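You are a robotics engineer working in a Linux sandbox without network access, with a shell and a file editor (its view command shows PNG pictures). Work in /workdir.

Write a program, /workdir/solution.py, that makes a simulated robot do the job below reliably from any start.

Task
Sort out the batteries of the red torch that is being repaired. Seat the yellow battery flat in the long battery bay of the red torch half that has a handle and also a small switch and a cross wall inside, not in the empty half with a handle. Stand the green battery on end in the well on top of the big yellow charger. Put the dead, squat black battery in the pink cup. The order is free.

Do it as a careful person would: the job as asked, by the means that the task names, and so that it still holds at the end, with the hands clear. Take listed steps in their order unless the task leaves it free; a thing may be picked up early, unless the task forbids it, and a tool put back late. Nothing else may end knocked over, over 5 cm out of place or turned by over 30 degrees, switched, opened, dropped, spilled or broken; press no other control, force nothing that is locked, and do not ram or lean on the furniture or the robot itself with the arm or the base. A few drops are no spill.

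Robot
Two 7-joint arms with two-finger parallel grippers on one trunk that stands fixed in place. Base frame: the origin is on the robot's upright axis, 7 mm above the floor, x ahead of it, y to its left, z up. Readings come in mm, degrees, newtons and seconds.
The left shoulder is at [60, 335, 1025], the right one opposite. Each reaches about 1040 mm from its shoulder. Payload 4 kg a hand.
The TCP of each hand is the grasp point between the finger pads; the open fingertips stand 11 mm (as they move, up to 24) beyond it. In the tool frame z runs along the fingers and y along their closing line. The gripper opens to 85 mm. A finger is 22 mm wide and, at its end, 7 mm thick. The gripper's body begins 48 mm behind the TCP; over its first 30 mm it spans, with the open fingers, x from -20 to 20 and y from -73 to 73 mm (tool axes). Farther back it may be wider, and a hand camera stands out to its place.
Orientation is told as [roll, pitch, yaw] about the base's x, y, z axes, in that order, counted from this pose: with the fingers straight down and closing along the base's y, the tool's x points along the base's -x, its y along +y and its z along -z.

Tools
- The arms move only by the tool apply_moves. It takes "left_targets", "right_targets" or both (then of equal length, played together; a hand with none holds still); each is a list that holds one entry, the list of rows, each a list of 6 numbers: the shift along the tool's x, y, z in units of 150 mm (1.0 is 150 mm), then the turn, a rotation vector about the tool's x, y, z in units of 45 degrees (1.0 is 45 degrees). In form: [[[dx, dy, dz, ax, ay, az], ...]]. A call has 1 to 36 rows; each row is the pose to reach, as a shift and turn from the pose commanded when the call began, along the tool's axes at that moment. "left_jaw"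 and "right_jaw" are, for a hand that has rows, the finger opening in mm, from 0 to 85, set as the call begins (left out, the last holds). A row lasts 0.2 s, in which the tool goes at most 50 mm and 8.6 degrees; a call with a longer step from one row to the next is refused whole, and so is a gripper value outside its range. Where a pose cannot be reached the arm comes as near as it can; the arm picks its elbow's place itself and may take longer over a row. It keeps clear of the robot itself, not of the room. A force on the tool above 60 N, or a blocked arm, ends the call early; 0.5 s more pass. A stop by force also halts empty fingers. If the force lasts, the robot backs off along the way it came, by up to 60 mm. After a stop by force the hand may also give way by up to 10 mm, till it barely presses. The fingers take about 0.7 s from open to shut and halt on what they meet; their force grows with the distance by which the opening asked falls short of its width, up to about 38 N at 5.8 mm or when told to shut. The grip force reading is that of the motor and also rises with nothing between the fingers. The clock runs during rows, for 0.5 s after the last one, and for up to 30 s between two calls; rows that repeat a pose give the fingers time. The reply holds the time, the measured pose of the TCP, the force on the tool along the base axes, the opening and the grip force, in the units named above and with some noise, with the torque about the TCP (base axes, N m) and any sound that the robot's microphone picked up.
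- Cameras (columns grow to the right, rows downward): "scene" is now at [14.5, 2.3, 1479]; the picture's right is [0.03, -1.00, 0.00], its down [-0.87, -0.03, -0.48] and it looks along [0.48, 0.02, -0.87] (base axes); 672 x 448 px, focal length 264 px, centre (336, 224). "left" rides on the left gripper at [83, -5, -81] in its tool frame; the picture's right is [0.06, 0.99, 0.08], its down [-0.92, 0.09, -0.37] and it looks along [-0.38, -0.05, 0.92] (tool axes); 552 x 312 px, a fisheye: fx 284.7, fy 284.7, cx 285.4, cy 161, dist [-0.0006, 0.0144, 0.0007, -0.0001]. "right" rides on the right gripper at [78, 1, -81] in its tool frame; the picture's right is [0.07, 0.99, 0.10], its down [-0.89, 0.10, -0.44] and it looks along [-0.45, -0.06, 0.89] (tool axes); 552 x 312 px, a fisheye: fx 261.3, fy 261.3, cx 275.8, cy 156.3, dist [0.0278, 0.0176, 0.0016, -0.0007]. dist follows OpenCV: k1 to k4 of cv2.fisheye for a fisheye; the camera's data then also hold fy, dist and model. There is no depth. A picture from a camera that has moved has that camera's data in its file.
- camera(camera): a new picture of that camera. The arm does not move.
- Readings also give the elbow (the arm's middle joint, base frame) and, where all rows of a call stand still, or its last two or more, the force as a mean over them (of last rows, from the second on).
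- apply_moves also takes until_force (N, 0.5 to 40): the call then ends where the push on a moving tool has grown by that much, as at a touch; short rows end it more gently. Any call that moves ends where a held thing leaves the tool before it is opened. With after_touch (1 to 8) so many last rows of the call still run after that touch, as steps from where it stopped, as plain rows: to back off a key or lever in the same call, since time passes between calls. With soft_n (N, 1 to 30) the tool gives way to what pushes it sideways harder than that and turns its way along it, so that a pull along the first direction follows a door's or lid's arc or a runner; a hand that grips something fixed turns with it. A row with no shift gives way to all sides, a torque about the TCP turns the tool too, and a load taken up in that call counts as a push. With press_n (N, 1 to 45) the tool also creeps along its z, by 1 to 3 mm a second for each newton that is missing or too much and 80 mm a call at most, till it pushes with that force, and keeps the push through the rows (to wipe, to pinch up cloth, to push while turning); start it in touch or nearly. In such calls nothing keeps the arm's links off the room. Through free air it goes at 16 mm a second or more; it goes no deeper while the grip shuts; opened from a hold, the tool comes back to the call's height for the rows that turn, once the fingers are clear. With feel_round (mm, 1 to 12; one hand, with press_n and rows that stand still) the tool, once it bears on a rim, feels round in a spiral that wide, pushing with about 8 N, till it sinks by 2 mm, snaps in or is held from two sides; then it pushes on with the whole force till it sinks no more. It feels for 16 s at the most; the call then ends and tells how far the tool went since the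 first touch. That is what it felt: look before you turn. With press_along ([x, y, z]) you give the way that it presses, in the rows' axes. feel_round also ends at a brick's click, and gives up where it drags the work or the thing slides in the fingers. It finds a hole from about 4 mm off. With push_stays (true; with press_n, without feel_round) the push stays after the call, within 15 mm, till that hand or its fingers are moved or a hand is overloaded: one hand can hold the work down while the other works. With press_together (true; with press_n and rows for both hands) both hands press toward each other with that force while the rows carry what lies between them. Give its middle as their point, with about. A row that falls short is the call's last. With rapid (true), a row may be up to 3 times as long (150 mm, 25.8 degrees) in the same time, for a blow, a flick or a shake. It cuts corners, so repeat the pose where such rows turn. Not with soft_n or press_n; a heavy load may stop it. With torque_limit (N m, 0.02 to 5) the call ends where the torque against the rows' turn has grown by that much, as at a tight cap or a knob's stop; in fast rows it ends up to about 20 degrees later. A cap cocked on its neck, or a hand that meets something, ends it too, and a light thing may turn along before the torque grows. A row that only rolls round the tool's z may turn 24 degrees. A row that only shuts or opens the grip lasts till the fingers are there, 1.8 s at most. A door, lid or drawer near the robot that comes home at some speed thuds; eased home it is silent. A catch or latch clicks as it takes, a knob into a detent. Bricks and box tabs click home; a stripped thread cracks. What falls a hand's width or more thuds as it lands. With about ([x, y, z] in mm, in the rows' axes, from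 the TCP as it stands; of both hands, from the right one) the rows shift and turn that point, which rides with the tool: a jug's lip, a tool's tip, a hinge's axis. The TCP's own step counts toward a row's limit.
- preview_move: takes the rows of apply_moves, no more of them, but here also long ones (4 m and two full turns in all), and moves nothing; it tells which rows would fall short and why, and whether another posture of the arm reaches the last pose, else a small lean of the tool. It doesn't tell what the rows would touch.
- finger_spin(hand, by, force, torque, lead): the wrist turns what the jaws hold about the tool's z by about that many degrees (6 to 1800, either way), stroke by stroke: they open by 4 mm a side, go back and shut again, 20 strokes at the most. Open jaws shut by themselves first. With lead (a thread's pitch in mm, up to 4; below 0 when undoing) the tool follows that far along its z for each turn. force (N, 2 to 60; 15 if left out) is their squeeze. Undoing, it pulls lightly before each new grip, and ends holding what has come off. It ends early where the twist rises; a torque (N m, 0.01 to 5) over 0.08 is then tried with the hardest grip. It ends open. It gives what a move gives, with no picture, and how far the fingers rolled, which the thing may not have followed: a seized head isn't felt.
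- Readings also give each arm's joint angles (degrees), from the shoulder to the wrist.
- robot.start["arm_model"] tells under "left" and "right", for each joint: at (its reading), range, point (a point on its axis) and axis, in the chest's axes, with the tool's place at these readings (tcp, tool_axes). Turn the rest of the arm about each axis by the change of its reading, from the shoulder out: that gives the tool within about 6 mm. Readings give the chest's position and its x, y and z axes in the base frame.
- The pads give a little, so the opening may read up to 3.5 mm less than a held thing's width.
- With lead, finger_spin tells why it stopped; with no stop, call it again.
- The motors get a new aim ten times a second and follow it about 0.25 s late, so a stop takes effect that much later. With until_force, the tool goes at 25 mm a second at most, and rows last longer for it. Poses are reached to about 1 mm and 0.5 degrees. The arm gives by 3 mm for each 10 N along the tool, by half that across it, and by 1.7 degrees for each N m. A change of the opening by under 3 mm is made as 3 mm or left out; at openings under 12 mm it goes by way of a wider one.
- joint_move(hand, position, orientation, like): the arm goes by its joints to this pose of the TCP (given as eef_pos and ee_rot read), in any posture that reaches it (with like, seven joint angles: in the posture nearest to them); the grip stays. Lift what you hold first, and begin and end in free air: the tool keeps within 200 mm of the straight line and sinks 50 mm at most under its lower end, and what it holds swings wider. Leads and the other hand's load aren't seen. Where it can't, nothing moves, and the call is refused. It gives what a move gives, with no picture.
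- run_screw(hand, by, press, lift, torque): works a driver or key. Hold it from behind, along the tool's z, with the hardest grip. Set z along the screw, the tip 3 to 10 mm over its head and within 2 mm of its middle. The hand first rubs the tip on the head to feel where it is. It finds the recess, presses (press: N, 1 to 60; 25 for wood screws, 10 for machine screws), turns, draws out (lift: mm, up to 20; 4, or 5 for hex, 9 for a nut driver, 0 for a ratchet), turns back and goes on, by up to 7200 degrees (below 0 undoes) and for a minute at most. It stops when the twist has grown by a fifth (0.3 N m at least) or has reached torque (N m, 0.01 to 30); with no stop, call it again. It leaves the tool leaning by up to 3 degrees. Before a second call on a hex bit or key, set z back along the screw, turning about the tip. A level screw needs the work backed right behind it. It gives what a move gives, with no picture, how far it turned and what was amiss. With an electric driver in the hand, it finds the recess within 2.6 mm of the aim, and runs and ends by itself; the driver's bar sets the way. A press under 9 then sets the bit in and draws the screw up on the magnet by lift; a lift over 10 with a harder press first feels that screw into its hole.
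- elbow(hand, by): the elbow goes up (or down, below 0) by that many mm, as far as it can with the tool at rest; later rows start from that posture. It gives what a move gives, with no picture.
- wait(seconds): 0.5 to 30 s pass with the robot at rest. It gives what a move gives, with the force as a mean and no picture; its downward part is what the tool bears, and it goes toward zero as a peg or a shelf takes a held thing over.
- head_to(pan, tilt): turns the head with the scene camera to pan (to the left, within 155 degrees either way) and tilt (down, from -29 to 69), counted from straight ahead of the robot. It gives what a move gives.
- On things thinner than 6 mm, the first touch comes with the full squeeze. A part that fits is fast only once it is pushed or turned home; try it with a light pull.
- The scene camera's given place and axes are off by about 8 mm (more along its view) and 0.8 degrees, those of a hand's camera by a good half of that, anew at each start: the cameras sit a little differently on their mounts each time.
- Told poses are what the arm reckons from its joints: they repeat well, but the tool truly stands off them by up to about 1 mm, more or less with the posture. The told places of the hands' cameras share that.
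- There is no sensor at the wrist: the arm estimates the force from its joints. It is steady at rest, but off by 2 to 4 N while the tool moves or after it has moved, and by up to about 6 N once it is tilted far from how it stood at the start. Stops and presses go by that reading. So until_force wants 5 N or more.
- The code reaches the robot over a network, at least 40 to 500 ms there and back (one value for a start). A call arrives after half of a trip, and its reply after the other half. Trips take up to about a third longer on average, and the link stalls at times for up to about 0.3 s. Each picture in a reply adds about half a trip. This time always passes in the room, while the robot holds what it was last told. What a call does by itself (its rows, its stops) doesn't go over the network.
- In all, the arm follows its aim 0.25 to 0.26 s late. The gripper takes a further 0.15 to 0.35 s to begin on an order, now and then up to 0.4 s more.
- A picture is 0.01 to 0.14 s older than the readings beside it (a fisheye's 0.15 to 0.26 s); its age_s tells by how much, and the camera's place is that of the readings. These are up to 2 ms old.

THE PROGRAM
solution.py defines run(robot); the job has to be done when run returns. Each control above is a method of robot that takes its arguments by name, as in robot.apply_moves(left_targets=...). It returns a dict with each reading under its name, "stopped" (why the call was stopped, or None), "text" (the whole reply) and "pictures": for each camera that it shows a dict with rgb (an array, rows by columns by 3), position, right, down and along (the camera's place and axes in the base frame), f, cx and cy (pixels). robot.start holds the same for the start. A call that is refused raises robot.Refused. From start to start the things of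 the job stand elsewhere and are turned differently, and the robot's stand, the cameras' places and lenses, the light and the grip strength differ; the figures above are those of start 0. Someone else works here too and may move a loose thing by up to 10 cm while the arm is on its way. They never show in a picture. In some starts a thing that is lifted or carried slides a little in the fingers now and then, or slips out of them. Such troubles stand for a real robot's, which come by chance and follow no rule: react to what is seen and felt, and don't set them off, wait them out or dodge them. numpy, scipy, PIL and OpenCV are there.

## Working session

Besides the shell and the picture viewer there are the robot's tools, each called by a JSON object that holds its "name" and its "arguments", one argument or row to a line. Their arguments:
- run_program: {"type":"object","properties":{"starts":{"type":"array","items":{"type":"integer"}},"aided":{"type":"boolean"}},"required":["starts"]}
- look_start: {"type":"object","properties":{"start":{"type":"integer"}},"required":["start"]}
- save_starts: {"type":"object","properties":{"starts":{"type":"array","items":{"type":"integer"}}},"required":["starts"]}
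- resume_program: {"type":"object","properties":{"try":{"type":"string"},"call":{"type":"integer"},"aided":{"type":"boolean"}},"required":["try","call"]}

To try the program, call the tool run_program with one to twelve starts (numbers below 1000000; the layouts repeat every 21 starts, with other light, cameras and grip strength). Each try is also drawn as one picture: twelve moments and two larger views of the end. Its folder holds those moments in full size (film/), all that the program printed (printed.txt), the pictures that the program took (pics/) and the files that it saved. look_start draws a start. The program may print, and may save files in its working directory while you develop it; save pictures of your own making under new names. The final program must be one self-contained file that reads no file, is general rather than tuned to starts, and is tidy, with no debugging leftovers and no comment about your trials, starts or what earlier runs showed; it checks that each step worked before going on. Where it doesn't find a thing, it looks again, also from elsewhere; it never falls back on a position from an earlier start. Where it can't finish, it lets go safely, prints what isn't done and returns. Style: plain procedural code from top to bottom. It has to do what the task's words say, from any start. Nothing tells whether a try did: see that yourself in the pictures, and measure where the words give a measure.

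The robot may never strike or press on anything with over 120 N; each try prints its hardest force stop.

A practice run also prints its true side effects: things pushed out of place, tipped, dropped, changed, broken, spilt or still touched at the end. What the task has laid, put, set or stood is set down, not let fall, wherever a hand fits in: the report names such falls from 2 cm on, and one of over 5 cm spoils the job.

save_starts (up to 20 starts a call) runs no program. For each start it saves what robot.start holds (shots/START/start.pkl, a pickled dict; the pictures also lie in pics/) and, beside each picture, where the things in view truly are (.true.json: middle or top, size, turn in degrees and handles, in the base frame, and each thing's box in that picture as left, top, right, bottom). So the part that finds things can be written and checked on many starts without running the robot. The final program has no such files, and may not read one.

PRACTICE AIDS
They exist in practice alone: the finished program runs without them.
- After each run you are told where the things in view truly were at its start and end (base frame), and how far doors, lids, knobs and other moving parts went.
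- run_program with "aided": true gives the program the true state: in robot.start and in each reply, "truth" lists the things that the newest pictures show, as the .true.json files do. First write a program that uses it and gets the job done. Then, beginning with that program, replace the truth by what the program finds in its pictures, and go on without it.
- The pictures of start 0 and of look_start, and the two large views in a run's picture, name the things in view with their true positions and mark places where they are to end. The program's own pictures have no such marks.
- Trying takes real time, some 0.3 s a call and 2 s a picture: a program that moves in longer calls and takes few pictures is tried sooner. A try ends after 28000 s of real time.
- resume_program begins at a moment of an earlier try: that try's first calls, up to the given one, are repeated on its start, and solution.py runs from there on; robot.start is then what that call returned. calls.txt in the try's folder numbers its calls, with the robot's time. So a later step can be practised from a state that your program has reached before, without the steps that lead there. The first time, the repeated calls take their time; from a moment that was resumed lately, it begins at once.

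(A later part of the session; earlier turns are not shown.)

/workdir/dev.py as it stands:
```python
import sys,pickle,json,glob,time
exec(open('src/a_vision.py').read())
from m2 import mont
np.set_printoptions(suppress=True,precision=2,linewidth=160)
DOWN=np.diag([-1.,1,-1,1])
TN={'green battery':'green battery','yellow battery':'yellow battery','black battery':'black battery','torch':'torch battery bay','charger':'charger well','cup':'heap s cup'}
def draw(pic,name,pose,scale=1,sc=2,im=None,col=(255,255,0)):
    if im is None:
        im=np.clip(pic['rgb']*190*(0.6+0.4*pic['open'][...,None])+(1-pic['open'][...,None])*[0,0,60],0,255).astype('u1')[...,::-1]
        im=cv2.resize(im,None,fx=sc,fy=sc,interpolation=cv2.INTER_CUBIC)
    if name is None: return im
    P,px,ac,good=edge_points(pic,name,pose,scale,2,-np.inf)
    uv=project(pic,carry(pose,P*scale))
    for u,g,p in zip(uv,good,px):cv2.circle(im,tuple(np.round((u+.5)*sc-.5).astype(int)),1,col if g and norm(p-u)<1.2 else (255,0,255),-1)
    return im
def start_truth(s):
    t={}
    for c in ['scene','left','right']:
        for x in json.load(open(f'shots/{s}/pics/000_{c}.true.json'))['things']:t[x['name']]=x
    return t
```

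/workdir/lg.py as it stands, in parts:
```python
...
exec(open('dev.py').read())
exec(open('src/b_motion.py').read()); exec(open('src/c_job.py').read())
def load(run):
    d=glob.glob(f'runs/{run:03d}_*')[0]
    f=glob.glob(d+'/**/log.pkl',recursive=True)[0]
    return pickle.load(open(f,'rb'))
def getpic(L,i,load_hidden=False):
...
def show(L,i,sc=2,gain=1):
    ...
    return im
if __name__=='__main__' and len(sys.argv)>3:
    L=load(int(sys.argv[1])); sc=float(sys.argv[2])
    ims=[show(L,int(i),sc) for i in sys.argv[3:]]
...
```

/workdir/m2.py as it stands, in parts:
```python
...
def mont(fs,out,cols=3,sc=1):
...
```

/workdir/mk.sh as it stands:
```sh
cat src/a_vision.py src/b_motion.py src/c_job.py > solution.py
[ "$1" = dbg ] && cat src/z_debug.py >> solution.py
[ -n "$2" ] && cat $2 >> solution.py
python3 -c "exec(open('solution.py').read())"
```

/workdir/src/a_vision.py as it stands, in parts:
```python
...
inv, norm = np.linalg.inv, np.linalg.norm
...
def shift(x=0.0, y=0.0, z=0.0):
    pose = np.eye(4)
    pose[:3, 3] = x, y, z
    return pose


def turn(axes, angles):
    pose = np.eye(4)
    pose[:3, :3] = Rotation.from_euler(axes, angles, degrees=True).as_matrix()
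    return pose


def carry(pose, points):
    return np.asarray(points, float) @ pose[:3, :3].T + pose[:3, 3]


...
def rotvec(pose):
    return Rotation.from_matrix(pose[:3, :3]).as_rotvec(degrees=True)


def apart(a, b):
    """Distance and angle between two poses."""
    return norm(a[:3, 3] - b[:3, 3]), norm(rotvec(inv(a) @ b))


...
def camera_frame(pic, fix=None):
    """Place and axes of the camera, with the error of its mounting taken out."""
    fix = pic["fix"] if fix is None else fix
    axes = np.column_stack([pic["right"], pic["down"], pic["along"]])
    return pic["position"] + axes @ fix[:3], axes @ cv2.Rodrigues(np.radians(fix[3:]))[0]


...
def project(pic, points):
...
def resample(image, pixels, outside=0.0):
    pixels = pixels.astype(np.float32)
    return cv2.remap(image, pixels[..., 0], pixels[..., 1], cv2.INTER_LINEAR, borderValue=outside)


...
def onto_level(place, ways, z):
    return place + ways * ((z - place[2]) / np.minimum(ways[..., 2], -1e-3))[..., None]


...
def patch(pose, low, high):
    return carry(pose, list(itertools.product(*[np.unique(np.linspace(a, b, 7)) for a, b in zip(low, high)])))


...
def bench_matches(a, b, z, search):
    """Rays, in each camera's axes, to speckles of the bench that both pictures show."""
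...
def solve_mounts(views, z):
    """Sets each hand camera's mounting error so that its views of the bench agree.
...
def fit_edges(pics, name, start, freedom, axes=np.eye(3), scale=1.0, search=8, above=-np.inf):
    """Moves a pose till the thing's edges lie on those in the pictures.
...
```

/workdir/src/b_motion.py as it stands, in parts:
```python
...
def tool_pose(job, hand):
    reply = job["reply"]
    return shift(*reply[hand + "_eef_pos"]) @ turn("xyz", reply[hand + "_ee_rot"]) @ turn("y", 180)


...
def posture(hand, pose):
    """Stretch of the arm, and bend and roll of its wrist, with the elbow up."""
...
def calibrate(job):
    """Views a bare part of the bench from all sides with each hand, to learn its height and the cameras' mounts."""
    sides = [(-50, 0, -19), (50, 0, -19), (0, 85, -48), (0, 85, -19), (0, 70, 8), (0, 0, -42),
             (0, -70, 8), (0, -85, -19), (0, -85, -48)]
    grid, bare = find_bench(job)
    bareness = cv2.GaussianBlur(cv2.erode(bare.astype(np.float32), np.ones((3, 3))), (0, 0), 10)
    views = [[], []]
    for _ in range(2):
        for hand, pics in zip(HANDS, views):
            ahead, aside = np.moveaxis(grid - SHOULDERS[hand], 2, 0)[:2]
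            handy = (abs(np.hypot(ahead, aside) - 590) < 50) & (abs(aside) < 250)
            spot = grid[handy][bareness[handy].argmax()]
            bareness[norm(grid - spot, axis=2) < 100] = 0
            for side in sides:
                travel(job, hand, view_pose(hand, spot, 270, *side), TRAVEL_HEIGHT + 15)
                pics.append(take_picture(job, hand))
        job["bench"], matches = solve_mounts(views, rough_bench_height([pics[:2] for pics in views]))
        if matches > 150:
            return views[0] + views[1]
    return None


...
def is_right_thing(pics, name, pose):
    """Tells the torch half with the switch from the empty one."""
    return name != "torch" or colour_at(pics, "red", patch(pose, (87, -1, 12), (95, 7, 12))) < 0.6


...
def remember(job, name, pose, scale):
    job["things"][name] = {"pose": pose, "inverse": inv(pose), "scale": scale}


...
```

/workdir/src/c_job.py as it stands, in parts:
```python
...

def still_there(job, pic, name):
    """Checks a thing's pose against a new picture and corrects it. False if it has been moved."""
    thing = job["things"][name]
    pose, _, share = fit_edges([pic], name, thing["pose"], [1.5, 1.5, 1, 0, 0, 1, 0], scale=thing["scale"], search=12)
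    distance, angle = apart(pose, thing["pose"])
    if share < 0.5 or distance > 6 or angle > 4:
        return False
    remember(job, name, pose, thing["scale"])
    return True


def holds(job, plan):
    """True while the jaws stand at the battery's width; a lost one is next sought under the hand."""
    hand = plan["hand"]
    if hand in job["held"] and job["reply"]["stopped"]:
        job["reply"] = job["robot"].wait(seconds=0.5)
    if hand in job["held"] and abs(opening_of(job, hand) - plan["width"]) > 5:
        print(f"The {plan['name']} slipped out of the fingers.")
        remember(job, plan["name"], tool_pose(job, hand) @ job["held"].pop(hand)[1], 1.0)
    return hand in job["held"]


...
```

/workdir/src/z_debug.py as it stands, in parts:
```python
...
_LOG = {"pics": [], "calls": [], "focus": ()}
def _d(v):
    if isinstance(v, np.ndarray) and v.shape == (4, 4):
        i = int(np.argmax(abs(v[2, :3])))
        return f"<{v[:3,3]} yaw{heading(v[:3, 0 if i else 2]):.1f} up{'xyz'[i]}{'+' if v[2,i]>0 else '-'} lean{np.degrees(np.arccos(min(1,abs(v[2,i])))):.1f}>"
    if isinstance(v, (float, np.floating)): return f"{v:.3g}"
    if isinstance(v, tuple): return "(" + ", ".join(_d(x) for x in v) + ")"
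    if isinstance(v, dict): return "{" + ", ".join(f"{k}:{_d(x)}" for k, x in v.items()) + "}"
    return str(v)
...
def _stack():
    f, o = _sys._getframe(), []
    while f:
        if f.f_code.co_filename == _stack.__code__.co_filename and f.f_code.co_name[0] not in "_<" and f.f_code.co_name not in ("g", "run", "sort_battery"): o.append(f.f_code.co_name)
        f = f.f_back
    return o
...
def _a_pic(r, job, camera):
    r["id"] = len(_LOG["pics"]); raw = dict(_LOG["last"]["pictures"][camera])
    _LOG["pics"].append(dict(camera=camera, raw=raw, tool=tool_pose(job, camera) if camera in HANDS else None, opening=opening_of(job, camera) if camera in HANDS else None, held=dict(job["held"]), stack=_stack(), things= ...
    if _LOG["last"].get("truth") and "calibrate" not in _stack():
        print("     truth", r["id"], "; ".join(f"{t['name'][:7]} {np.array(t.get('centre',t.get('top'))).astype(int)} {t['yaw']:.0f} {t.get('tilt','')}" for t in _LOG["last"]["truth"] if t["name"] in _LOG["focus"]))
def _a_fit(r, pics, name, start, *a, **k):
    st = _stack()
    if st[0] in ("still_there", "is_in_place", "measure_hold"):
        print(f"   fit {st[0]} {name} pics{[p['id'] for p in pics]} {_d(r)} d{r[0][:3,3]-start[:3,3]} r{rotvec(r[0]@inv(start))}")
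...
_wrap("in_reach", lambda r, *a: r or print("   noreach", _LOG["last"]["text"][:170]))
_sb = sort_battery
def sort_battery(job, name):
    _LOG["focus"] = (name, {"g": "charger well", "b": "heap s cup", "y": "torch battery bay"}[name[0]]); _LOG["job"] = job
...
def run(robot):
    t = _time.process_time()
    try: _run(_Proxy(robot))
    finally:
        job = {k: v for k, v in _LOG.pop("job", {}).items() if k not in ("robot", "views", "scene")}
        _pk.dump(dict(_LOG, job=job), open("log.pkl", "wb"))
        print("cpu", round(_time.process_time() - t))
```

{"name": "run_program", "arguments": {
  "starts": [1,2,3,4],
  "aided": true
}}

```text
start 1: the program ran to its end; ended at 236 s after 105 calls; force stops 0; side effects: none; picture: runs/008_start1/film.png
truly, at the start (base frame, mm): yellow battery middle [626.0, -111.0, 781.0], turned -5.0 degrees; torch battery bay top [559.0, 246.0, 771.0], turned -83.0 degrees; green battery middle [539.0, 411.0, 781.0], turned 2.0 degrees; charger well top [536.0, 717.0, 798.0], turned 42.0 degrees; tool stand middle [1171.0, 545.0, 792.0], turned 73.0 degrees; black battery middle [578.0, -176.0, 783.0], turned -94.0 degrees; heap s cup top [671.0, -360.0, 770.0], turned -82.0 degrees; torch case middle [583.0, 228.0, 779.0], turned -83.0 degrees; pink wire middle [530.0, 503.0, 767.0]; charger switch middle [541.0, 626.0, 846.0], slid to 0.0 (shut 0.0, open 12.0); black cable middle [442.0, 534.0, 746.0]; motor cable middle [551.0, 10.0, 768.0]; motor lead middle [549.0, 23.0, 768.0]; red wire middle [574.0, -63.0, 768.0]; motor lead middle [563.0, 7.0, 770.0]; motor shaft middle [638.0, -41.0, 803.0], turned to 0.0 degrees (shut 0.0, open 360.0)
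truly, at the end (base frame, mm): yellow battery middle [626.0, -111.0, 781.0], turned -5.0 degrees; torch battery bay top [559.0, 246.0, 771.0], turned -83.0 degrees; green battery middle [539.0, 411.0, 781.0], turned 2.0 degrees; charger well top [536.0, 717.0, 798.0], turned 42.0 degrees; tool stand middle [1171.0, 545.0, 792.0], turned 73.0 degrees; black battery middle [578.0, -176.0, 783.0], turned -94.0 degrees; charger switch middle [541.0, 626.0, 846.0], slid to 0.0 (shut 0.0, open 12.0); pink wire middle [530.0, 503.0, 767.0]; black cable middle [442.0, 534.0, 746.0]
truly, parts that move: charger switch slides from 0 (shut) to 12 (open) mm: 0 at the start, 0 to 0 on the way, 0 at the end; motor shaft turns from 0 (shut) to 360 (open) degrees: 0 at the start, 0 to 0 on the way, 0 at the end; carton flap turns from 0 (shut) to 150 (open) degrees: -0 at the start, -0 to -0 on the way, -0 at the end; meter power key slides from 0 (shut) to 2 (open) mm: -0 at the start, -0 to -0 on the way, -0 at the end; plus contact spring slides from 0 (shut) to 3 (open) mm: -0 at the start, -0 to -0 on the way, -0 at the end; tool drawer slides from 0 (shut) to 260 (open) mm: 0 at the start, 0 to 0 on the way, 0 at the end; iron mains switch turns from -12 (shut) to 12 (open) degrees: -12 at the start, -12 to -12 on the way, -12 at the end; minus contact spring slides from 0 (shut) to 3 (open) mm: -0 at the start, -0 to -0 on the way, -0 at the end
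     truth 0 
CAL 766.0 (767, 996) 766.72 [[-0.11, -3.7, 0.9, 0.42, -0.17, -0.49], [-1.06, 1.92, -6.36, 1.0, -0.74, 0.23]]
     truth 19 
     truth 20 
SEE green battery [19, 20] [542.3 402.  781.7] (0.974, <[537.5 412.1 781.7] yaw1.7 upz+ lean0.0>, 0.993)
     truth 21 
     truth 22 
SEE charger [21, 22] [539.  711.9 766.7] (0.874, <[533.4 716.2 766.7] yaw44.1 upz+ lean0.0>, 0.99)
     truth 23 
     truth 24 
SEE black battery [23, 24] [ 570.  -190.   789.7] (0.83, <[ 575.  -172.5  783.7] yaw-3.6 upz+ lean0.0>, 1.01)
     truth 25 
     truth 26 
SEE cup [25, 26] [ 668.  -374.   766.7] (0.91, <[ 670.  -356.3  766.7] yaw1.4 upz+ lean0.0>, 1.01)
     truth 27 
     truth 28 
SEE yellow battery [27, 28] [ 615.7 -127.1  781.7] (0.96, <[ 624.6 -107.2  781.7] yaw-4.8 upz+ lean0.0>, 1.01)
     truth 29 
     truth 30 
SEE torch [29, 30] [559.4 234.4 766.7] (0.893, <[557.8 246.8 766.7] yaw-82.7 upz+ lean0.0>, 0.999)
Not done: the green battery is not in the charger.
Not done: the black battery is not in the cup.
Not done: the yellow battery is not in the torch.
cpu 23

start 2: the program ran to its end; ended at 198 s after 102 calls; force stops 0; side effects: none; picture: runs/008_start2/film.png
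truly, at the start (base frame, mm): yellow battery middle [557.0, -319.0, 781.0], turned -19.0 degrees; torch battery bay top [578.0, 43.0, 771.0], turned -97.0 degrees; green battery middle [551.0, 193.0, 781.0], turned -93.0 degrees; charger well top [649.0, 426.0, 797.0], turned 100.0 degrees; tool stand middle [1243.0, 219.0, 792.0], turned 32.0 degrees; black battery middle [495.0, -371.0, 783.0], turned -108.0 degrees; heap s cup top [501.0, -594.0, 770.0], turned -82.0 degrees; fan motor middle [609.0, -188.0, 817.0], turned -110.0 degrees; motor shaft middle [585.0, -253.0, 803.0], turned to 0.0 degrees (shut 0.0, open 360.0); motor cable middle [514.0, -184.0, 768.0]; motor lead middle [525.0, -190.0, 770.0]; red wire middle [518.0, -260.0, 767.0]; motor lead middle [505.0, -110.0, 765.0]; charging board middle [566.0, -255.0, 769.0], turned -35.0 degrees; torch case middle [597.0, 20.0, 779.0], turned -97.0 degrees
truly, at the end (base frame, mm): yellow battery middle [557.0, -319.0, 781.0], turned -19.0 degrees; torch battery bay top [578.0, 43.0, 771.0], turned -97.0 degrees; green battery middle [551.0, 193.0, 781.0], turned -93.0 degrees; tool stand middle [1243.0, 219.0, 792.0], turned 32.0 degrees; black battery middle [495.0, -371.0, 783.0], turned -108.0 degrees; heap s cup top [501.0, -594.0, 770.0], turned -82.0 degrees; plastic cup middle [501.0, -594.0, 811.0], turned -82.0 degrees; torch strap middle [475.0, -428.0, 767.0], its own corners [[518.0, -481.0, 767.0], [451.0, -363.0, 767.0], [433.0, -373.0, 763.0], [500.0, -491.0, 767.0]], 100% lying open
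truly, parts that move: motor shaft turns from 0 (shut) to 360 (open) degrees: 0 at the start, 0 to 0 on the way, 0 at the end; charger switch slides from 0 (shut) to 12 (open) mm: 0 at the start, 0 to 0 on the way, 0 at the end; meter power key slides from 0 (shut) to 2 (open) mm: -0 at the start, -0 to -0 on the way, -0 at the end; carton flap turns from 0 (shut) to 150 (open) degrees: -0 at the start, -0 to -0 on the way, -0 at the end; plus contact spring slides from 0 (shut) to 3 (open) mm: -0 at the start, -0 to -0 on the way, -0 at the end; minus contact spring slides from 0 (shut) to 3 (open) mm: -0 at the start, -0 to -0 on the way, -0 at the end; tool drawer slides from 0 (shut) to 260 (open) mm: -0 at the start, -0 to -0 on the way, -0 at the end; torch switch slides from 0 (shut) to 8 (open) mm: 0 at the start, 0 to 0 on the way, 0 at the end
     truth 0 
CAL 774.0 (766, 5468) 766.33 [[0.45, 0.55, -10.98, -0.24, 0.27, 0.26], [3.02, -3.24, 7.2, 0.15, -0.59, 0.24]]
     truth 19 
     truth 20 
SEE green battery [19, 20] [564.  216.3 781.3] (0.908, <[552.1 193.1 781.3] yaw-92.7 upz+ lean0.0>, 1)
     truth 21 
     truth 22 
SEE charger [21, 22] [670.5 440.7 766.3] (0.905, <[649.8 424.7 766.3] yaw101.9 upz+ lean0.0>, 0.99)
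     truth 23 
     truth 24 
SEE black battery [23, 24] [ 504.  -374.   783.3] (0.837, <[ 493.9 -370.   783.3] yaw-18.0 upz+ lean0.0>, 0.988)
     truth 25 
     truth 26 
SEE cup [25, 26] [ 516.  -602.   766.3] (0.854, <[ 501.  -593.2  766.3] yaw-2.3 upz+ lean0.0>, 0.999)
     truth 27 
     truth 28 
SEE yellow battery [27, 28] [ 558.1 -321.4  781.3] (0.977, <[ 557.7 -318.9  781.3] yaw-18.9 upz+ lean0.0>, 0.998)
     truth 29 
     truth 30 
SEE torch [29, 30] [592.6  45.4 766.3] (0.89, <[578.7  42.9 766.3] yaw-96.8 upz+ lean0.0>, 1)
Not done: the green battery is not in the charger.
Not done: the black battery is not in the cup.
Not done: the yellow battery is not in the torch.
cpu 22

start 3: the program ran to its end; ended at 397 s after 184 calls; force stops 0; side effects: none; picture: runs/008_start3/film.png
truly, at the start (base frame, mm): yellow battery middle [590.0, -115.0, 781.0], turned -7.0 degrees; torch battery bay top [536.0, 244.0, 770.0], turned -85.0 degrees; green battery middle [484.0, 395.0, 781.0], turned 23.0 degrees; charger well top [551.0, 644.0, 797.0], turned -91.0 degrees; tool stand middle [1155.0, 337.0, 792.0], turned -17.0 degrees; black battery middle [540.0, -178.0, 783.0], turned -96.0 degrees; heap s cup top [593.0, -374.0, 770.0], turned -86.0 degrees; torch case middle [559.0, 225.0, 779.0], turned -85.0 degrees; motor shaft middle [604.0, -45.0, 802.0], turned to 0.0 degrees (shut 0.0, open 360.0); black wire middle [530.0, -62.0, 767.0]; fan motor middle [614.0, 24.0, 817.0], turned -98.0 degrees; red wire middle [540.0, -65.0, 767.0]; torch switch middle [512.0, 149.0, 782.0], slid to 0.0 (shut 0.0, open 8.0); motor cable middle [515.0, 13.0, 767.0]; motor lead middle [527.0, 13.0, 768.0]; charging board middle [586.0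, -50.0, 768.0], turned -23.0 degrees
truly, at the end (base frame, mm): yellow battery middle [590.0, -115.0, 781.0], turned -7.0 degrees; torch battery bay top [536.0, 244.0, 770.0], turned -85.0 degrees; green battery middle [484.0, 395.0, 781.0], turned 23.0 degrees; charger well top [551.0, 644.0, 797.0], turned -91.0 degrees; tool stand middle [1155.0, 337.0, 792.0], turned -17.0 degrees; black battery middle [540.0, -178.0, 783.0], turned -96.0 degrees; heap s cup top [593.0, -374.0, 770.0], turned -86.0 degrees; battery charger middle [525.0, 649.0, 803.0], turned -89.0 degrees; pink wire middle [516.0, 502.0, 767.0]; black cable middle [429.0, 536.0, 746.0]
truly, parts that move: motor shaft turns from 0 (shut) to 360 (open) degrees: 0 at the start, 0 to 0 on the way, 0 at the end; torch switch slides from 0 (shut) to 8 (open) mm: 0 at the start, 0 to 0 on the way, 0 at the end; charger switch slides from 0 (shut) to 12 (open) mm: 0 at the start, 0 to 0 on the way, 0 at the end; carton flap turns from 0 (shut) to 150 (open) degrees: -0 at the start, -0 to -0 on the way, -0 at the end; meter power key slides from 0 (shut) to 2 (open) mm: -0 at the start, -0 to -0 on the way, -0 at the end; plus contact spring slides from 0 (shut) to 3 (open) mm: -0 at the start, -0 to -0 on the way, -0 at the end; minus contact spring slides from 0 (shut) to 3 (open) mm: -0 at the start, -0 to -0 on the way, -0 at the end; tool drawer slides from 0 (shut) to 260 (open) mm: -0 at the start, -0 to -0 on the way, -0 at the end
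     truth 0 
REFUSED joint_move it found no way there; nothing moved
CAL 766.0 (766, 5153) 765.84 [[-0.97, -1.02, -6.64, 0.0, 0.21, 0.21], [0.87, -4.48, 1.79, -0.11, 0.46, 0.17]]
     truth 19 
     truth 20 
SEE green battery [19, 20] [481.6 399.4 780.8] (0.973, <[483.9 394.6 780.8] yaw22.9 upz+ lean0.0>, 0.993)
     truth 21 
     truth 22 
SEE charger [21, 22] [497.  656.  765.8] (0.928, <[550.4 644.9 765.8] yaw-88.6 upz+ lean0.0>, 0.994)
     truth 23 
     truth 24 
SEE black battery [23, 24] [ 518.  -166.   788.8] (0.817, <[ 539.6 -178.7  782.8] yaw-6.5 upz+ lean0.0>, 0.99)
     truth 25 
     truth 26 
SEE cup [25, 26] [ 578.  -362.   765.8] (0.969, <[ 595.1 -374.6  765.8] yaw-0.1 upz+ lean0.0>, 1)
     truth 27 
     truth 28 
SEE yellow battery [27, 28] [ 561.7 -105.1  780.8] (0.98, <[ 591.9 -115.1  780.8] yaw-7.2 upz+ lean0.0>, 1)
     truth 29 
     truth 30 
SEE torch [29, 30] [526.4 243.4 765.8] (0, None, 1)
     truth 31 
     truth 32 
     truth 33 
SEE torch [32, 33] [ 743.7 -142.8  765.8] (0.324, <[ 657.  -169.7  765.8] yaw75.4 upz+ lean0.0>, 1)
     truth 34 
     truth 35 
SEE torch [34, 35] [ 657.  -169.7  765.8] (0, None, 1)
     truth 36 
     truth 37 
SEE torch [36, 37] [886.4 390.5 765.8] (0, None, 1)
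     truth 38 
     truth 39 
     truth 40 
     truth 41 
SEE torch [40, 41] [ 580.  -700.   765.8] (0, None, 1)
     truth 42 
     truth 43 
SEE torch [42, 43] [ 580.  -500.   765.8] (0, None, 1)
     truth 44 
     truth 45 
SEE torch [44, 45] [ 580.  -300.   765.8] (0.764, <[ 681.2 -167.2  765.8] yaw-91.6 upz+ lean0.0>, 0.997)
     truth 46 
     truth 47 
SEE torch [46, 47] [ 681.2 -167.2  765.8] (0, None, 1)
     truth 48 
     truth 49 
SEE torch [48, 49] [ 580.  -100.   765.8] (0, None, 1)
     truth 50 
     truth 51 
SEE torch [50, 51] [580.  100.  765.8] (0, None, 1)
     truth 52 
     truth 53 
SEE torch [52, 53] [580.  300.  765.8] (0.875, <[535.8 244.  765.8] yaw-85.1 upz+ lean0.0>, 1.01)
     truth 54 
     truth 55 
SEE torch [54, 55] [535.8 244.  765.8] (0.893, <[535.8 243.8 765.8] yaw-85.0 upz+ lean0.0>, 1)
Not done: the green battery is not in the charger.
Not done: the black battery is not in the cup.
Not done: the yellow battery is not in the torch.
cpu 28

start 4: the program ran to its end; ended at 228 s after 104 calls; force stops 0; side effects: none; picture: runs/008_start4/film.png
truly, at the start (base frame, mm): yellow battery middle [648.0, -133.0, 777.0], turned -8.0 degrees; torch battery bay top [598.0, 226.0, 767.0], turned -86.0 degrees; green battery middle [573.0, 396.0, 777.0], turned 4.0 degrees; tool stand middle [1199.0, 526.0, 788.0], turned -79.0 degrees; black battery middle [597.0, -196.0, 779.0], turned -97.0 degrees; heap s cup top [664.0, -385.0, 766.0], turned -69.0 degrees; torch case middle [621.0, 208.0, 775.0], turned -86.0 degrees; motor cable middle [573.0, -3.0, 764.0]; motor lead middle [583.0, 5.0, 766.0]; motor lead middle [591.0, -12.0, 767.0]
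truly, at the end (base frame, mm): yellow battery middle [648.0, -133.0, 777.0], turned -8.0 degrees; torch battery bay top [598.0, 226.0, 767.0], turned -86.0 degrees; green battery middle [573.0, 396.0, 777.0], turned 4.0 degrees; charger well top [623.0, 663.0, 793.0], turned -38.0 degrees; tool stand middle [1199.0, 526.0, 788.0], turned -79.0 degrees; black battery middle [597.0, -196.0, 779.0], turned -97.0 degrees; heap s cup top [664.0, -385.0, 766.0], turned -69.0 degrees; charger switch middle [535.0, 642.0, 842.0], slid to 0.0 (shut 0.0, open 12.0)
truly, parts that move: charger switch slides from 0 (shut) to 12 (open) mm: 0 at the start, 0 to 0 on the way, 0 at the end; carton flap turns from 0 (shut) to 150 (open) degrees: -0 at the start, -0 to -0 on the way, -0 at the end; meter power key slides from 0 (shut) to 2 (open) mm: -0 at the start, -0 to -0 on the way, -0 at the end; minus contact spring slides from 0 (shut) to 3 (open) mm: -0 at the start, -0 to -0 on the way, -0 at the end; tool drawer slides from 0 (shut) to 260 (open) mm: -0 at the start, -0 to -0 on the way, -0 at the end; motor shaft turns from 0 (shut) to 360 (open) degrees: 0 at the start, 0 to 0 on the way, 0 at the end; plus contact spring slides from 0 (shut) to 3 (open) mm: -0 at the start, -0 to -0 on the way, -0 at the end; torch switch slides from 0 (shut) to 8 (open) mm: 0 at the start, 0 to 0 on the way, 0 at the end
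     truth 0 
CAL 762.0 (762, 4868) 762.44 [[-2.41, 6.85, -4.02, 0.13, 0.31, 0.21], [3.52, -2.49, 1.22, -0.15, -0.21, 0.36]]
     truth 19 
     truth 20 
SEE green battery [19, 20] [586.3 398.9 777.4] (0.975, <[572.9 395.4 777.4] yaw4.1 upz+ lean0.0>, 1)
     truth 21 
     truth 22 
SEE charger [21, 22] [596.3 633.7 762.4] (0.902, <[622.9 663.6 762.4] yaw-35.8 upz+ lean0.0>, 0.997)
     truth 23 
     truth 24 
SEE black battery [23, 24] [ 606.  -196.   785.4] (0.848, <[ 596.2 -196.3  779.4] yaw-6.7 upz+ lean0.0>, 0.978)
     truth 25 
     truth 26 
SEE cup [25, 26] [ 690.  -388.   762.4] (0.952, <[ 664.2 -384.7  762.4] yaw-0.1 upz+ lean0.0>, 0.993)
     truth 27 
     truth 28 
SEE yellow battery [27, 28] [ 638.  -128.   809.9] (0.966, <[ 648.6 -133.2  777.4] yaw-7.9 upz+ lean0.0>, 0.994)
     truth 29 
     truth 30 
SEE torch [29, 30] [610.4 225.4 762.4] (0.786, <[597.6 225.2 762.4] yaw-85.6 upz+ lean0.0>, 1)
Not done: the green battery is not in the charger.
Not done: the black battery is not in the cup.
Not done: the yellow battery is not in the torch.
cpu 22
```

```bash
cd /workdir && cat > /tmp/e.py <<'E'
s=open('lg.py').read()
s=s.replace('''def load(run):
    d=glob.glob(f'runs/{run:03d}_*')[0]''','''def load(run):
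    run,_,st=str(run).partition(':')
    d=glob.glob(f'runs/{int(run):03d}_start{st or "*"}')[0]''').replace("load(int(sys.argv[1]))","load(sys.argv[1])").replace("if __name__=='__main__' and len(sys.argv)>3:","if sys.argv[0]=='lg.py':")
open('lg.py','w').write(s)
E
python3 /tmp/e.py; cat > t3.py <<'E'
exec(open('lg.py').read())
L=load('8:1')
mont([show(L,i,0.75) for i in range(10,19)]+[show(L,0,0.55)],'v/a.png',4)
def ortho(pic,pose,z,sc=2.2):
    x,y=np.meshgrid(np.arange(-85,125,1/sc),np.arange(80,-45,-1/sc))
    g=carry(pose,np.stack([x,y,0*x+z],-1))
    return np.clip(np.maximum(resample(pic['rgb'],project(pic,g)),0)**.7*220,0,255).astype('u1')[...,::-1]
ims=[]
L=load('8:3')
T=shift(535.8,243.8,765.8)@turn('z',-85);E=shift(681.2,-167.2,765.8)@turn('z',-91.6)
for i in (29,30,54,55): ims.append(ortho(getpic(L,i),T,24))
for i in (44,45,46,47): ims.append(ortho(getpic(L,i),E,24))
for s in (1,2,4):
    L=load(f'8:{s}')
    ims.append(ortho(getpic(L,29),L['job']['things']['torch']['pose'],24))
mont(ims,'v/b.png',4)
E
python3 t3.py
```

```text
(no output)
```

View /workdir/v/a.png

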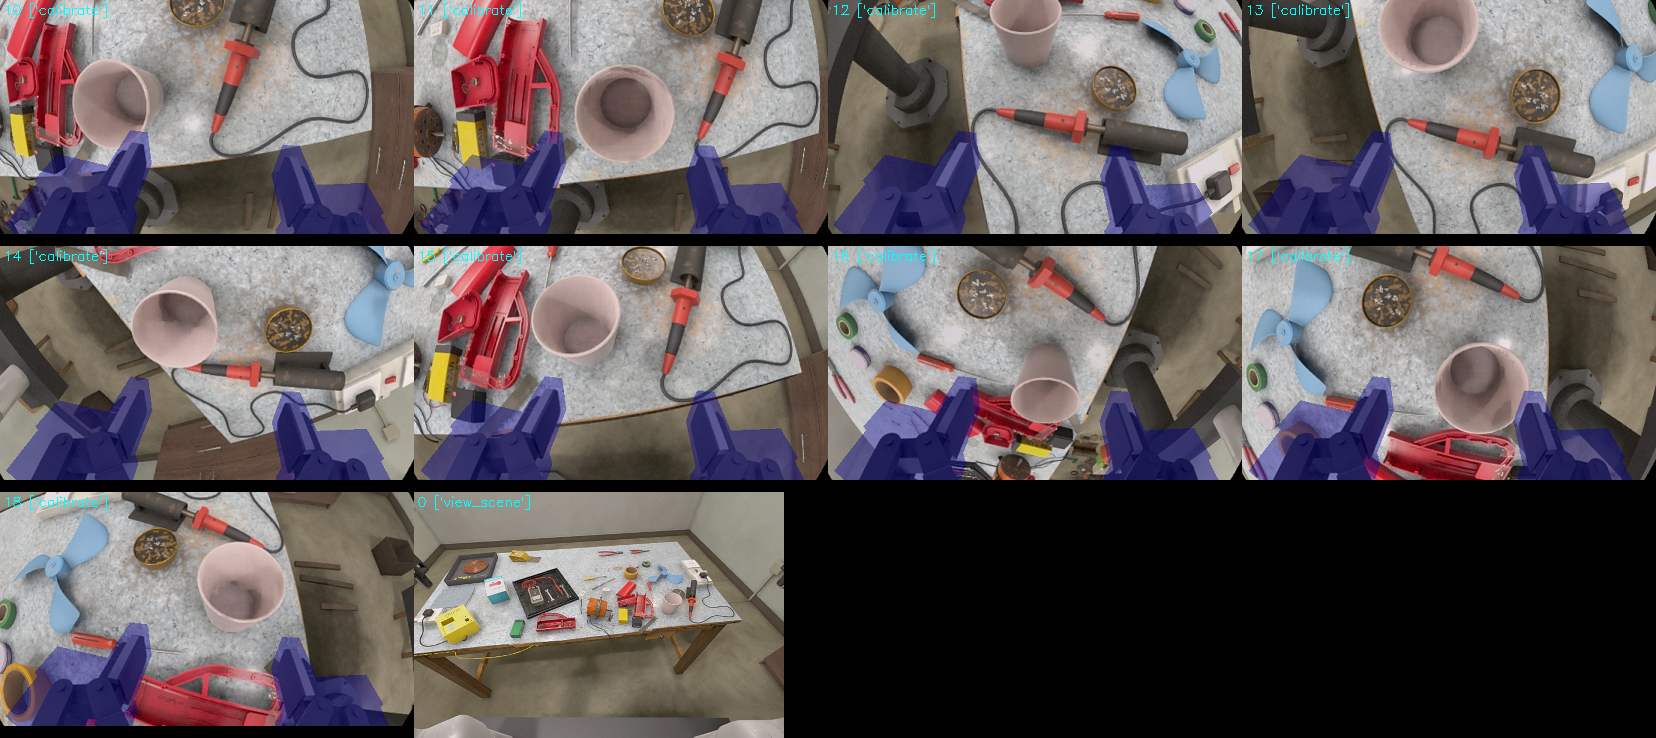

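View /workdir/v/b.png

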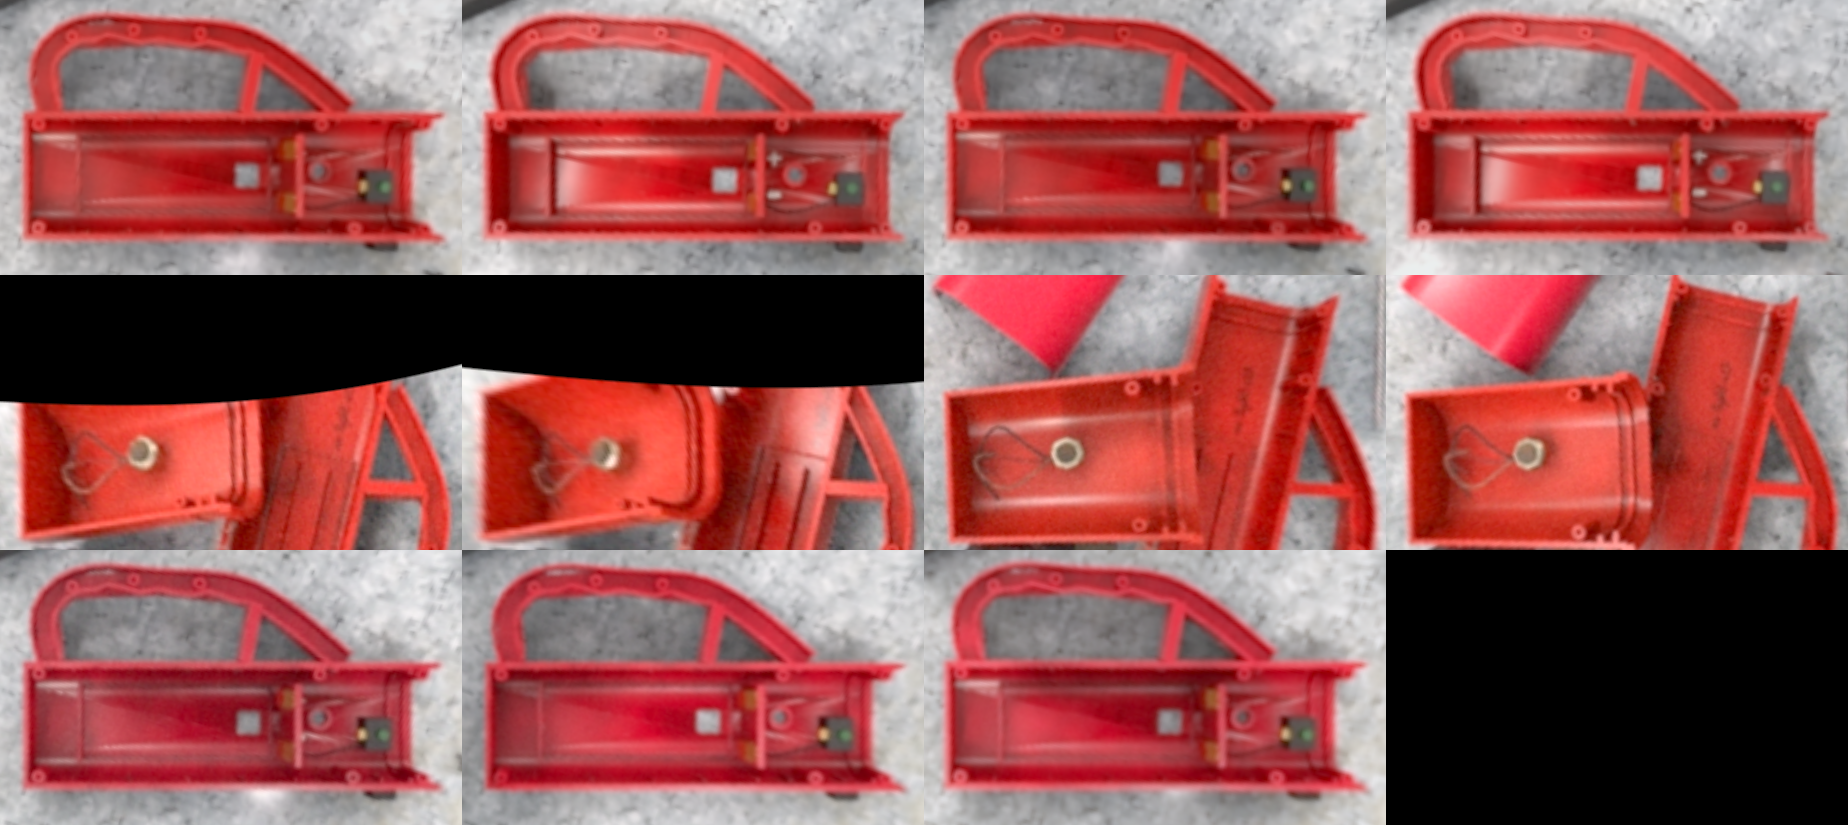

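```bash
cd /workdir && python3 - <<'E'
p='src/b_motion.py'; s=open(p).read()
s=s.replace("patch(pose, (87, -1, 12), (95, 7, 12))) < 0.6","patch(pose, (82, -9, 20), (90, -1, 20))) < 0.5")
open(p,'w').write(s)
E
cat > t3.py <<'E'
exec(open('lg.py').read())
for s in (1,2):
  L=load(f'8:{s}')
  for ids in (range(1,10),range(10,19)):
    pics=[getpic(L,i) for i in ids];z=L['job']['bench']
    N=np.zeros((9,9),int);M=np.zeros((9,9))
    for (i,a),(j,b) in itertools.combinations(enumerate(pics),2):
        ra,rb=bench_matches(a,b,z,5)
        (pa,A),(pb,B)=camera_frame(a),camera_frame(b)
        g=(onto_level(pa,ra@A.T,z)-onto_level(pb,rb@B.T,z))[:,:2]
        N[i,j]=len(g); N[j,i]=10*np.median(norm(g,axis=1)) if len(g) else -1
    print(N)
    fix=pics[0]['fix']; print(fix)
    for p in pics:p['fix']=fix
    print(solve_mounts([pics],z),fix)
E
python3 t3.py
```

```text
[[  0 252 263 258 239 252 255 228 223]
 [  2   0 284 273 246 263 271 233 228]
 [  8   9   0 295 235 282 361 251 248]
 [  1   3   9   0 263 310 293 343 308]
 [  4   4   7   4   0 254 247 246 255]
 [  3   3  12   3   6   0 286 272 278]
 [  5   6   4   6   4   9   0 261 244]
 [  3   3  11   3   5   1   7   0 292]
 [  3   4   9   4   2   5   5   4   0]]
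[-0.11 -3.7   0.9   0.42 -0.17 -0.49]
(np.float64(766.8303765664639), np.int64(8207)) [-0.11 -3.69  0.75  0.42 -0.17 -0.48]
[[  0 118 118 103  71 106  89  63  57]
 [  4   0  74  93  71  67  66  56  53]
 [ 38  37   0 151 111  23 173 112 113]
 [ 36  35   7   0 113   9 125 127 122]
 [ 24  27   7   7   0  34  89  87 137]
 [ 36  35  53  54  52   0  29  19  21]
 [ 37  37   7   9   3  50   0 111 105]
 [ 34  33  15  18  17  52  17   0  89]
 [ 34  32  12  11   7  48  11  10   0]]
[-1.06  1.92 -6.36  1.   -0.74  0.23]
(np.float64(766.0610736937077), np.int64(1124)) [-0.81  0.97 -4.91  0.89 -0.79  0.37]
[[  0 169 177 170 168 173 177 161 152]
 [  3   0 176 168 145 181 174 152 145]
 [  1   3   0 271 213 221 316 255 231]
 [  2   2   3   0 221 212 270 282 232]
 [  5   4   6   3   0 186 223 220 222]
 [  2   4   1   4   8   0 216 199 186]
 [  3   6   3   4   8   2   0 275 240]
 [  2   1   3   1   3   4   4   0 222]
 [  6   5   7   4   2   9   8   4   0]]
[  0.45   0.55 -10.98  -0.24   0.27   0.26]
(np.float64(765.8973045865118), np.int64(7221)) [  0.36   0.31 -10.45  -0.27   0.28   0.29]
[[  0 153 118 134 139 165 131 126 111]
 [  2   0 110 148 178 169 123 151 150]
 [  2   2   0 182 164 146 190 185 174]
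 [  1   2   3   0 227 166 163 238 212]
 [  4   3   9   6   0 180 156 209 247]
 [  2   2   2   2   3   0 135 151 154]
 [  3   2   2   3   6   2   0 176 173]
 [  2   2   6   3   3   3   5   0 213]
 [  1   1   6   2   3   3   5   1   0]]
[ 3.02 -3.24  7.2   0.15 -0.59  0.24]
(np.float64(766.8094419668621), np.int64(5732)) [ 3.02 -3.06  6.67  0.18 -0.59  0.27]
```

```bash
cd /workdir && cat > t3.py <<'E'
exec(open('lg.py').read())
L=load('8:1')
pics=[getpic(L,i) for i in range(10,19)];z=L['job']['bench']
M=[(i,j,*bench_matches(a,b,z,12)) for (i,a),(j,b) in itertools.combinations(enumerate(pics),2)]
def gaps(x):
    out=[]
    for i,j,ra,rb in M:
        (pa,A),(pb,B)=camera_frame(pics[i],x[:6]),camera_frame(pics[j],x[:6])
        out.append((onto_level(pa,ra@A.T,x[6])-onto_level(pb,rb@B.T,x[6]))[:,:2])
    return out
x0=np.r_[pics[0]['fix'],z]
for m,g in zip(M,gaps(x0)):
    if m[0]in(0,3):print(m[:2],len(g),np.median(g,0),np.median(abs(g-np.median(g,0)),0))
r=least_squares(lambda x:np.vstack(gaps(x)).ravel(),x0,loss='soft_l1',f_scale=3);print(r.x)
for m,g in zip(M,gaps(r.x)):
    if m[0]in(0,3):print(m[:2],len(g),np.median(g,0),np.median(abs(g-np.median(g,0)),0))
for i,e in enumerate(L['pics'][:30]):
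    if e['camera']!='right': continue
    r=e['raw'];T=inv(e['tool'])
    print(i,e['tool'][:3,3],carry(T,r['position']),np.degrees(T[:3,:3]@np.array(r['along'])),np.array(posture('right',e['tool'])))
E
python3 t3.py; sed -n 30,62p runs/008_start1/calls.txt | cut -c1-200
```

```text
(0, 1) 112 [-0.03  0.19] [0.07 0.4 ]
(0, 2) 111 [-0.39  3.7 ] [0.65 0.52]
(0, 3) 102 [-0.22  3.39] [0.38 0.29]
(0, 4) 84 [0.06 2.37] [0.87 0.73]
(0, 5) 114 [-2.68 -2.27] [0.53 0.15]
(0, 6) 89 [-1.58  3.47] [0.59 0.44]
(0, 7) 69 [-0.21  3.49] [0.19 0.68]
(0, 8) 52 [-1.1   3.31] [0.35 0.45]
(3, 4) 124 [0.06 0.29] [0.11 0.4 ]
(3, 5) 96 [-2.25 -6.12] [0.41 0.31]
(3, 6) 129 [-0.2  0.7] [0.27 0.39]
(3, 7) 130 [1.48 0.4 ] [0.77 0.46]
(3, 8) 120 [0.94 0.1 ] [0.49 0.34]
[  0.5    0.43  -4.51   0.8   -0.9    0.16 766.35]
(0, 1) 112 [-0.21 -0.52] [0.12 0.54]
(0, 2) 111 [-0.88  2.5 ] [0.6  0.45]
(0, 3) 102 [-0.84  2.26] [0.49 0.31]
(0, 4) 84 [-0.   2.4] [1.15 0.35]
(0, 5) 114 [-2.82 -2.57] [0.47 0.15]
(0, 6) 89 [-0.95  2.55] [0.66 0.26]
(0, 7) 69 [0.49 2.74] [0.21 0.59]
(0, 8) 52 [-0.52  2.66] [0.24 0.47]
(3, 4) 124 [0.13 0.55] [0.26 0.36]
(3, 5) 96 [-1.86 -5.63] [0.42 0.69]
(3, 6) 129 [0.6  0.68] [0.26 0.53]
(3, 7) 130 [2.51 0.83] [0.41 0.3 ]
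(3, 8) 120 [1.54 0.54] [0.16 0.19]
10 [ 636.4 -458.9  927.4] [ 81.93  -2.74 -75.83] [-28.24  -1.88  49.82] [528.4   40.42   8.21]
11 [ 649.3 -359.8  927.4] [ 82.25  -2.9  -75.85] [-28.31  -1.95  49.78] [527.46  40.04  -7.52]
12 [ 661.1 -555.6  916.5] [ 81.8   -2.83 -75.8 ] [-28.11  -1.97  49.89] [716.21 104.31 113.87]
13 [ 681.4 -464.6  927.7] [ 82.05  -2.98 -76.26] [-28.13  -1.92  49.88] [669.53  81.65 101.87]
14 [ 713.7 -374.2  960.6] [ 82.01  -2.95 -76.09] [-28.15  -1.95  49.87] [716.15  98.38  63.54]
15 [ 573.3 -400.8  916.1] [ 82.2   -2.8  -76.13] [-28.28  -1.99  49.79] [332.51  11.95 178.86]
16 [ 702.3 -462.   961.1] [ 82.16  -3.21 -76.12] [-28.33  -1.73  49.77] [716.08  98.37 -63.71]
17 [ 694.  -366.6  927.5] [ 82.28  -3.02 -76.36] [-28.26  -1.76  49.81] [ 669.57   81.64 -101.87]
18 [ 698.3 -273.2  916.6] [ 82.21  -2.72 -75.95] [-28.3   -1.8   49.79] [ 718.15  105.04 -112.93]
23 [ 511.3 -159.6  930.6] [ 82.11  -2.67 -75.82] [-28.24  -1.94  49.82] [431.19  31.74  -9.98]
24 [ 535.1 -246.4  929.5] [ 82.48  -3.19 -76.12] [-28.3   -1.95  49.78] [428.89  31.19  10.68]
25 [ 621.3 -326.3  973.6] [ 82.25  -2.7  -76.04] [-28.3   -1.91  49.78] [521.38  45.11  -7.01]
26 [ 615.4 -415.9  974. ] [ 82.3   -2.91 -75.92] [-28.3   -1.89  49.78] [521.6   45.22   7.13]
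27 [ 554.4 -102.2  928.8] [ 82.22  -3.02 -75.78] [-28.28  -1.96  49.79] [487.06  36.12  -8.53]
28 [ 585.6 -186.7  928.9] [ 82.32  -3.11 -75.96] [-28.26  -1.94  49.8 ] [486.59  36.02   7.65]
30 69.5 s apply_moves
31 70.9 s wait
32 71.2 s camera
33 73.9 s apply_moves
34 75.5 s wait
35 75.8 s camera
36 80.5 s apply_moves
37 84.0 s joint_move
38 88.2 s apply_moves
39 89.6 s wait
40 89.9 s camera
41 92.2 s apply_moves
42 93.7 s wait
43 94.0 s camera
44 98.9 s apply_moves
45 100.4 s wait
46 100.6 s camera
47 103.3 s apply_moves
48 104.8 s wait
49 105.1 s camera
50 107.8 s apply_moves
51 109.3 s wait
52 109.6 s camera
53 114.5 s apply_moves
54 116.0 s wait
55 116.2 s camera
56 121.7 s apply_moves
57 123.2 s wait
58 123.5 s camera
59 126.2 s apply_moves
60 127.6 s wait
61 127.9 s camera
62 130.6 s apply_moves
```

```bash
cd /workdir && python3 - <<'E'
p='src/b_motion.py'; s=open(p).read()
s=s.replace('''(0, 70, 8), (0, 0, -42),
             (0, -70, 8),''','''(0, 70, 8),
             (0, -70, 8),''')
open(p,'w').write(s)
p='src/c_job.py'; s=open(p).read()
old=s[s.index("def still_there("):s.index("def holds(")]
new='''def still_there(job, pic, name):
    """Checks a thing's pose against a picture from close by and corrects it. False if it has been moved."""
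    thing, best = job["things"][name], (0.0, None)
    for x, y in ((0, 0), (4, 0), (-4, 0), (0, 4), (0, -4)):
        pose, _, share = fit_edges([pic], name, shift(x, y) @ thing["pose"], [2, 2, 1, 0, 0, 1, 0],
                                   scale=thing["scale"], search=8)
        if share > best[0] + 0.05 and max(apart(pose, thing["pose"])) < 8:
            best = share, pose
    if best[0] > 0.5:
        remember(job, name, best[1], thing["scale"])
    return best[0] > 0.5


'''
s=s.replace(old,new)
open(p,'w').write(s)
p='src/z_debug.py'; s=open(p).read()
s=s.replace('''if st[0] in ("still_there", "is_in_place", "measure_hold"):''','''_LOG["shares"] = _LOG.get("shares", []) + [round(float(r[2]), 2)] if st[0] in ("still_there", "measure_hold") else []
    if st[0] == "is_in_place" and r[2] > 0:''')
s=s.replace('''_sb = sort_battery
''','''_st, _mh = still_there, measure_hold
def _w_st(job, pic, name):
    a = job["things"][name]["pose"]; _LOG["shares"] = []; r = _st(job, pic, name); b = job["things"][name]["pose"]
    print(f"   THERE {name} p{pic['id']} {r} {_LOG['shares']} d{b[:3,3]-a[:3,3]} r{rotvec(b@inv(a))[2]:.1f} {_d(b)}"); return r
def _w_mh(job, plan, pic):
    a = job["held"][plan["hand"]][1]; _LOG["shares"] = []; r = _mh(job, plan, pic); b = job["held"][plan["hand"]][1]
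    print(f"   HOLD {plan['name']} p{pic['id']} {r} {_LOG['shares']} d{b[:3,3]-a[:3,3]} r{rotvec(b@inv(a))} {_d(tool_pose(job, plan['hand']) @ b)}"); return r
still_there, measure_hold = _w_st, _w_mh
_sb = sort_battery
''')
s=s.replace('''and "calibrate" not in _stack():''','''and _LOG["focus"] and "view_spot" not in _stack():''')
s=s.replace('''held=dict(job["held"]),''','''held=dict(job["held"]), joints=job["reply"].get(camera + "_joint angles"),''')
s=s.replace('''        print("cpu", round(_time.process_time() - t))''','''        print("cpu", round(_time.process_time() - t))
        open("full.txt", "w").write("\\n".join(_LINES) + "\\n")
_LINES = []
import builtins as _b
def print(*a):
    line = " ".join(str(x) for x in a); _LINES.append(line)
    if not line.startswith((" ", "SEE", "PLAN", "INPLACE", "CAL", "cpu")): _b.print(line)''')
open(p,'w').write(s)
E
bash mk.sh dbg
cat > pr.sh <<'E'
# usage: pr.sh run start [extra filter]
f=$(find runs/$(printf %03d $1)_start$2 -name full.txt)
if [ "$3" = all ]; then cut -c1-240 $f; else grep -E "^[^ ]|THERE|HOLD|FALSE|truth|fit " $f | cut -c1-220; fi
E
```

```text
(no output)
```

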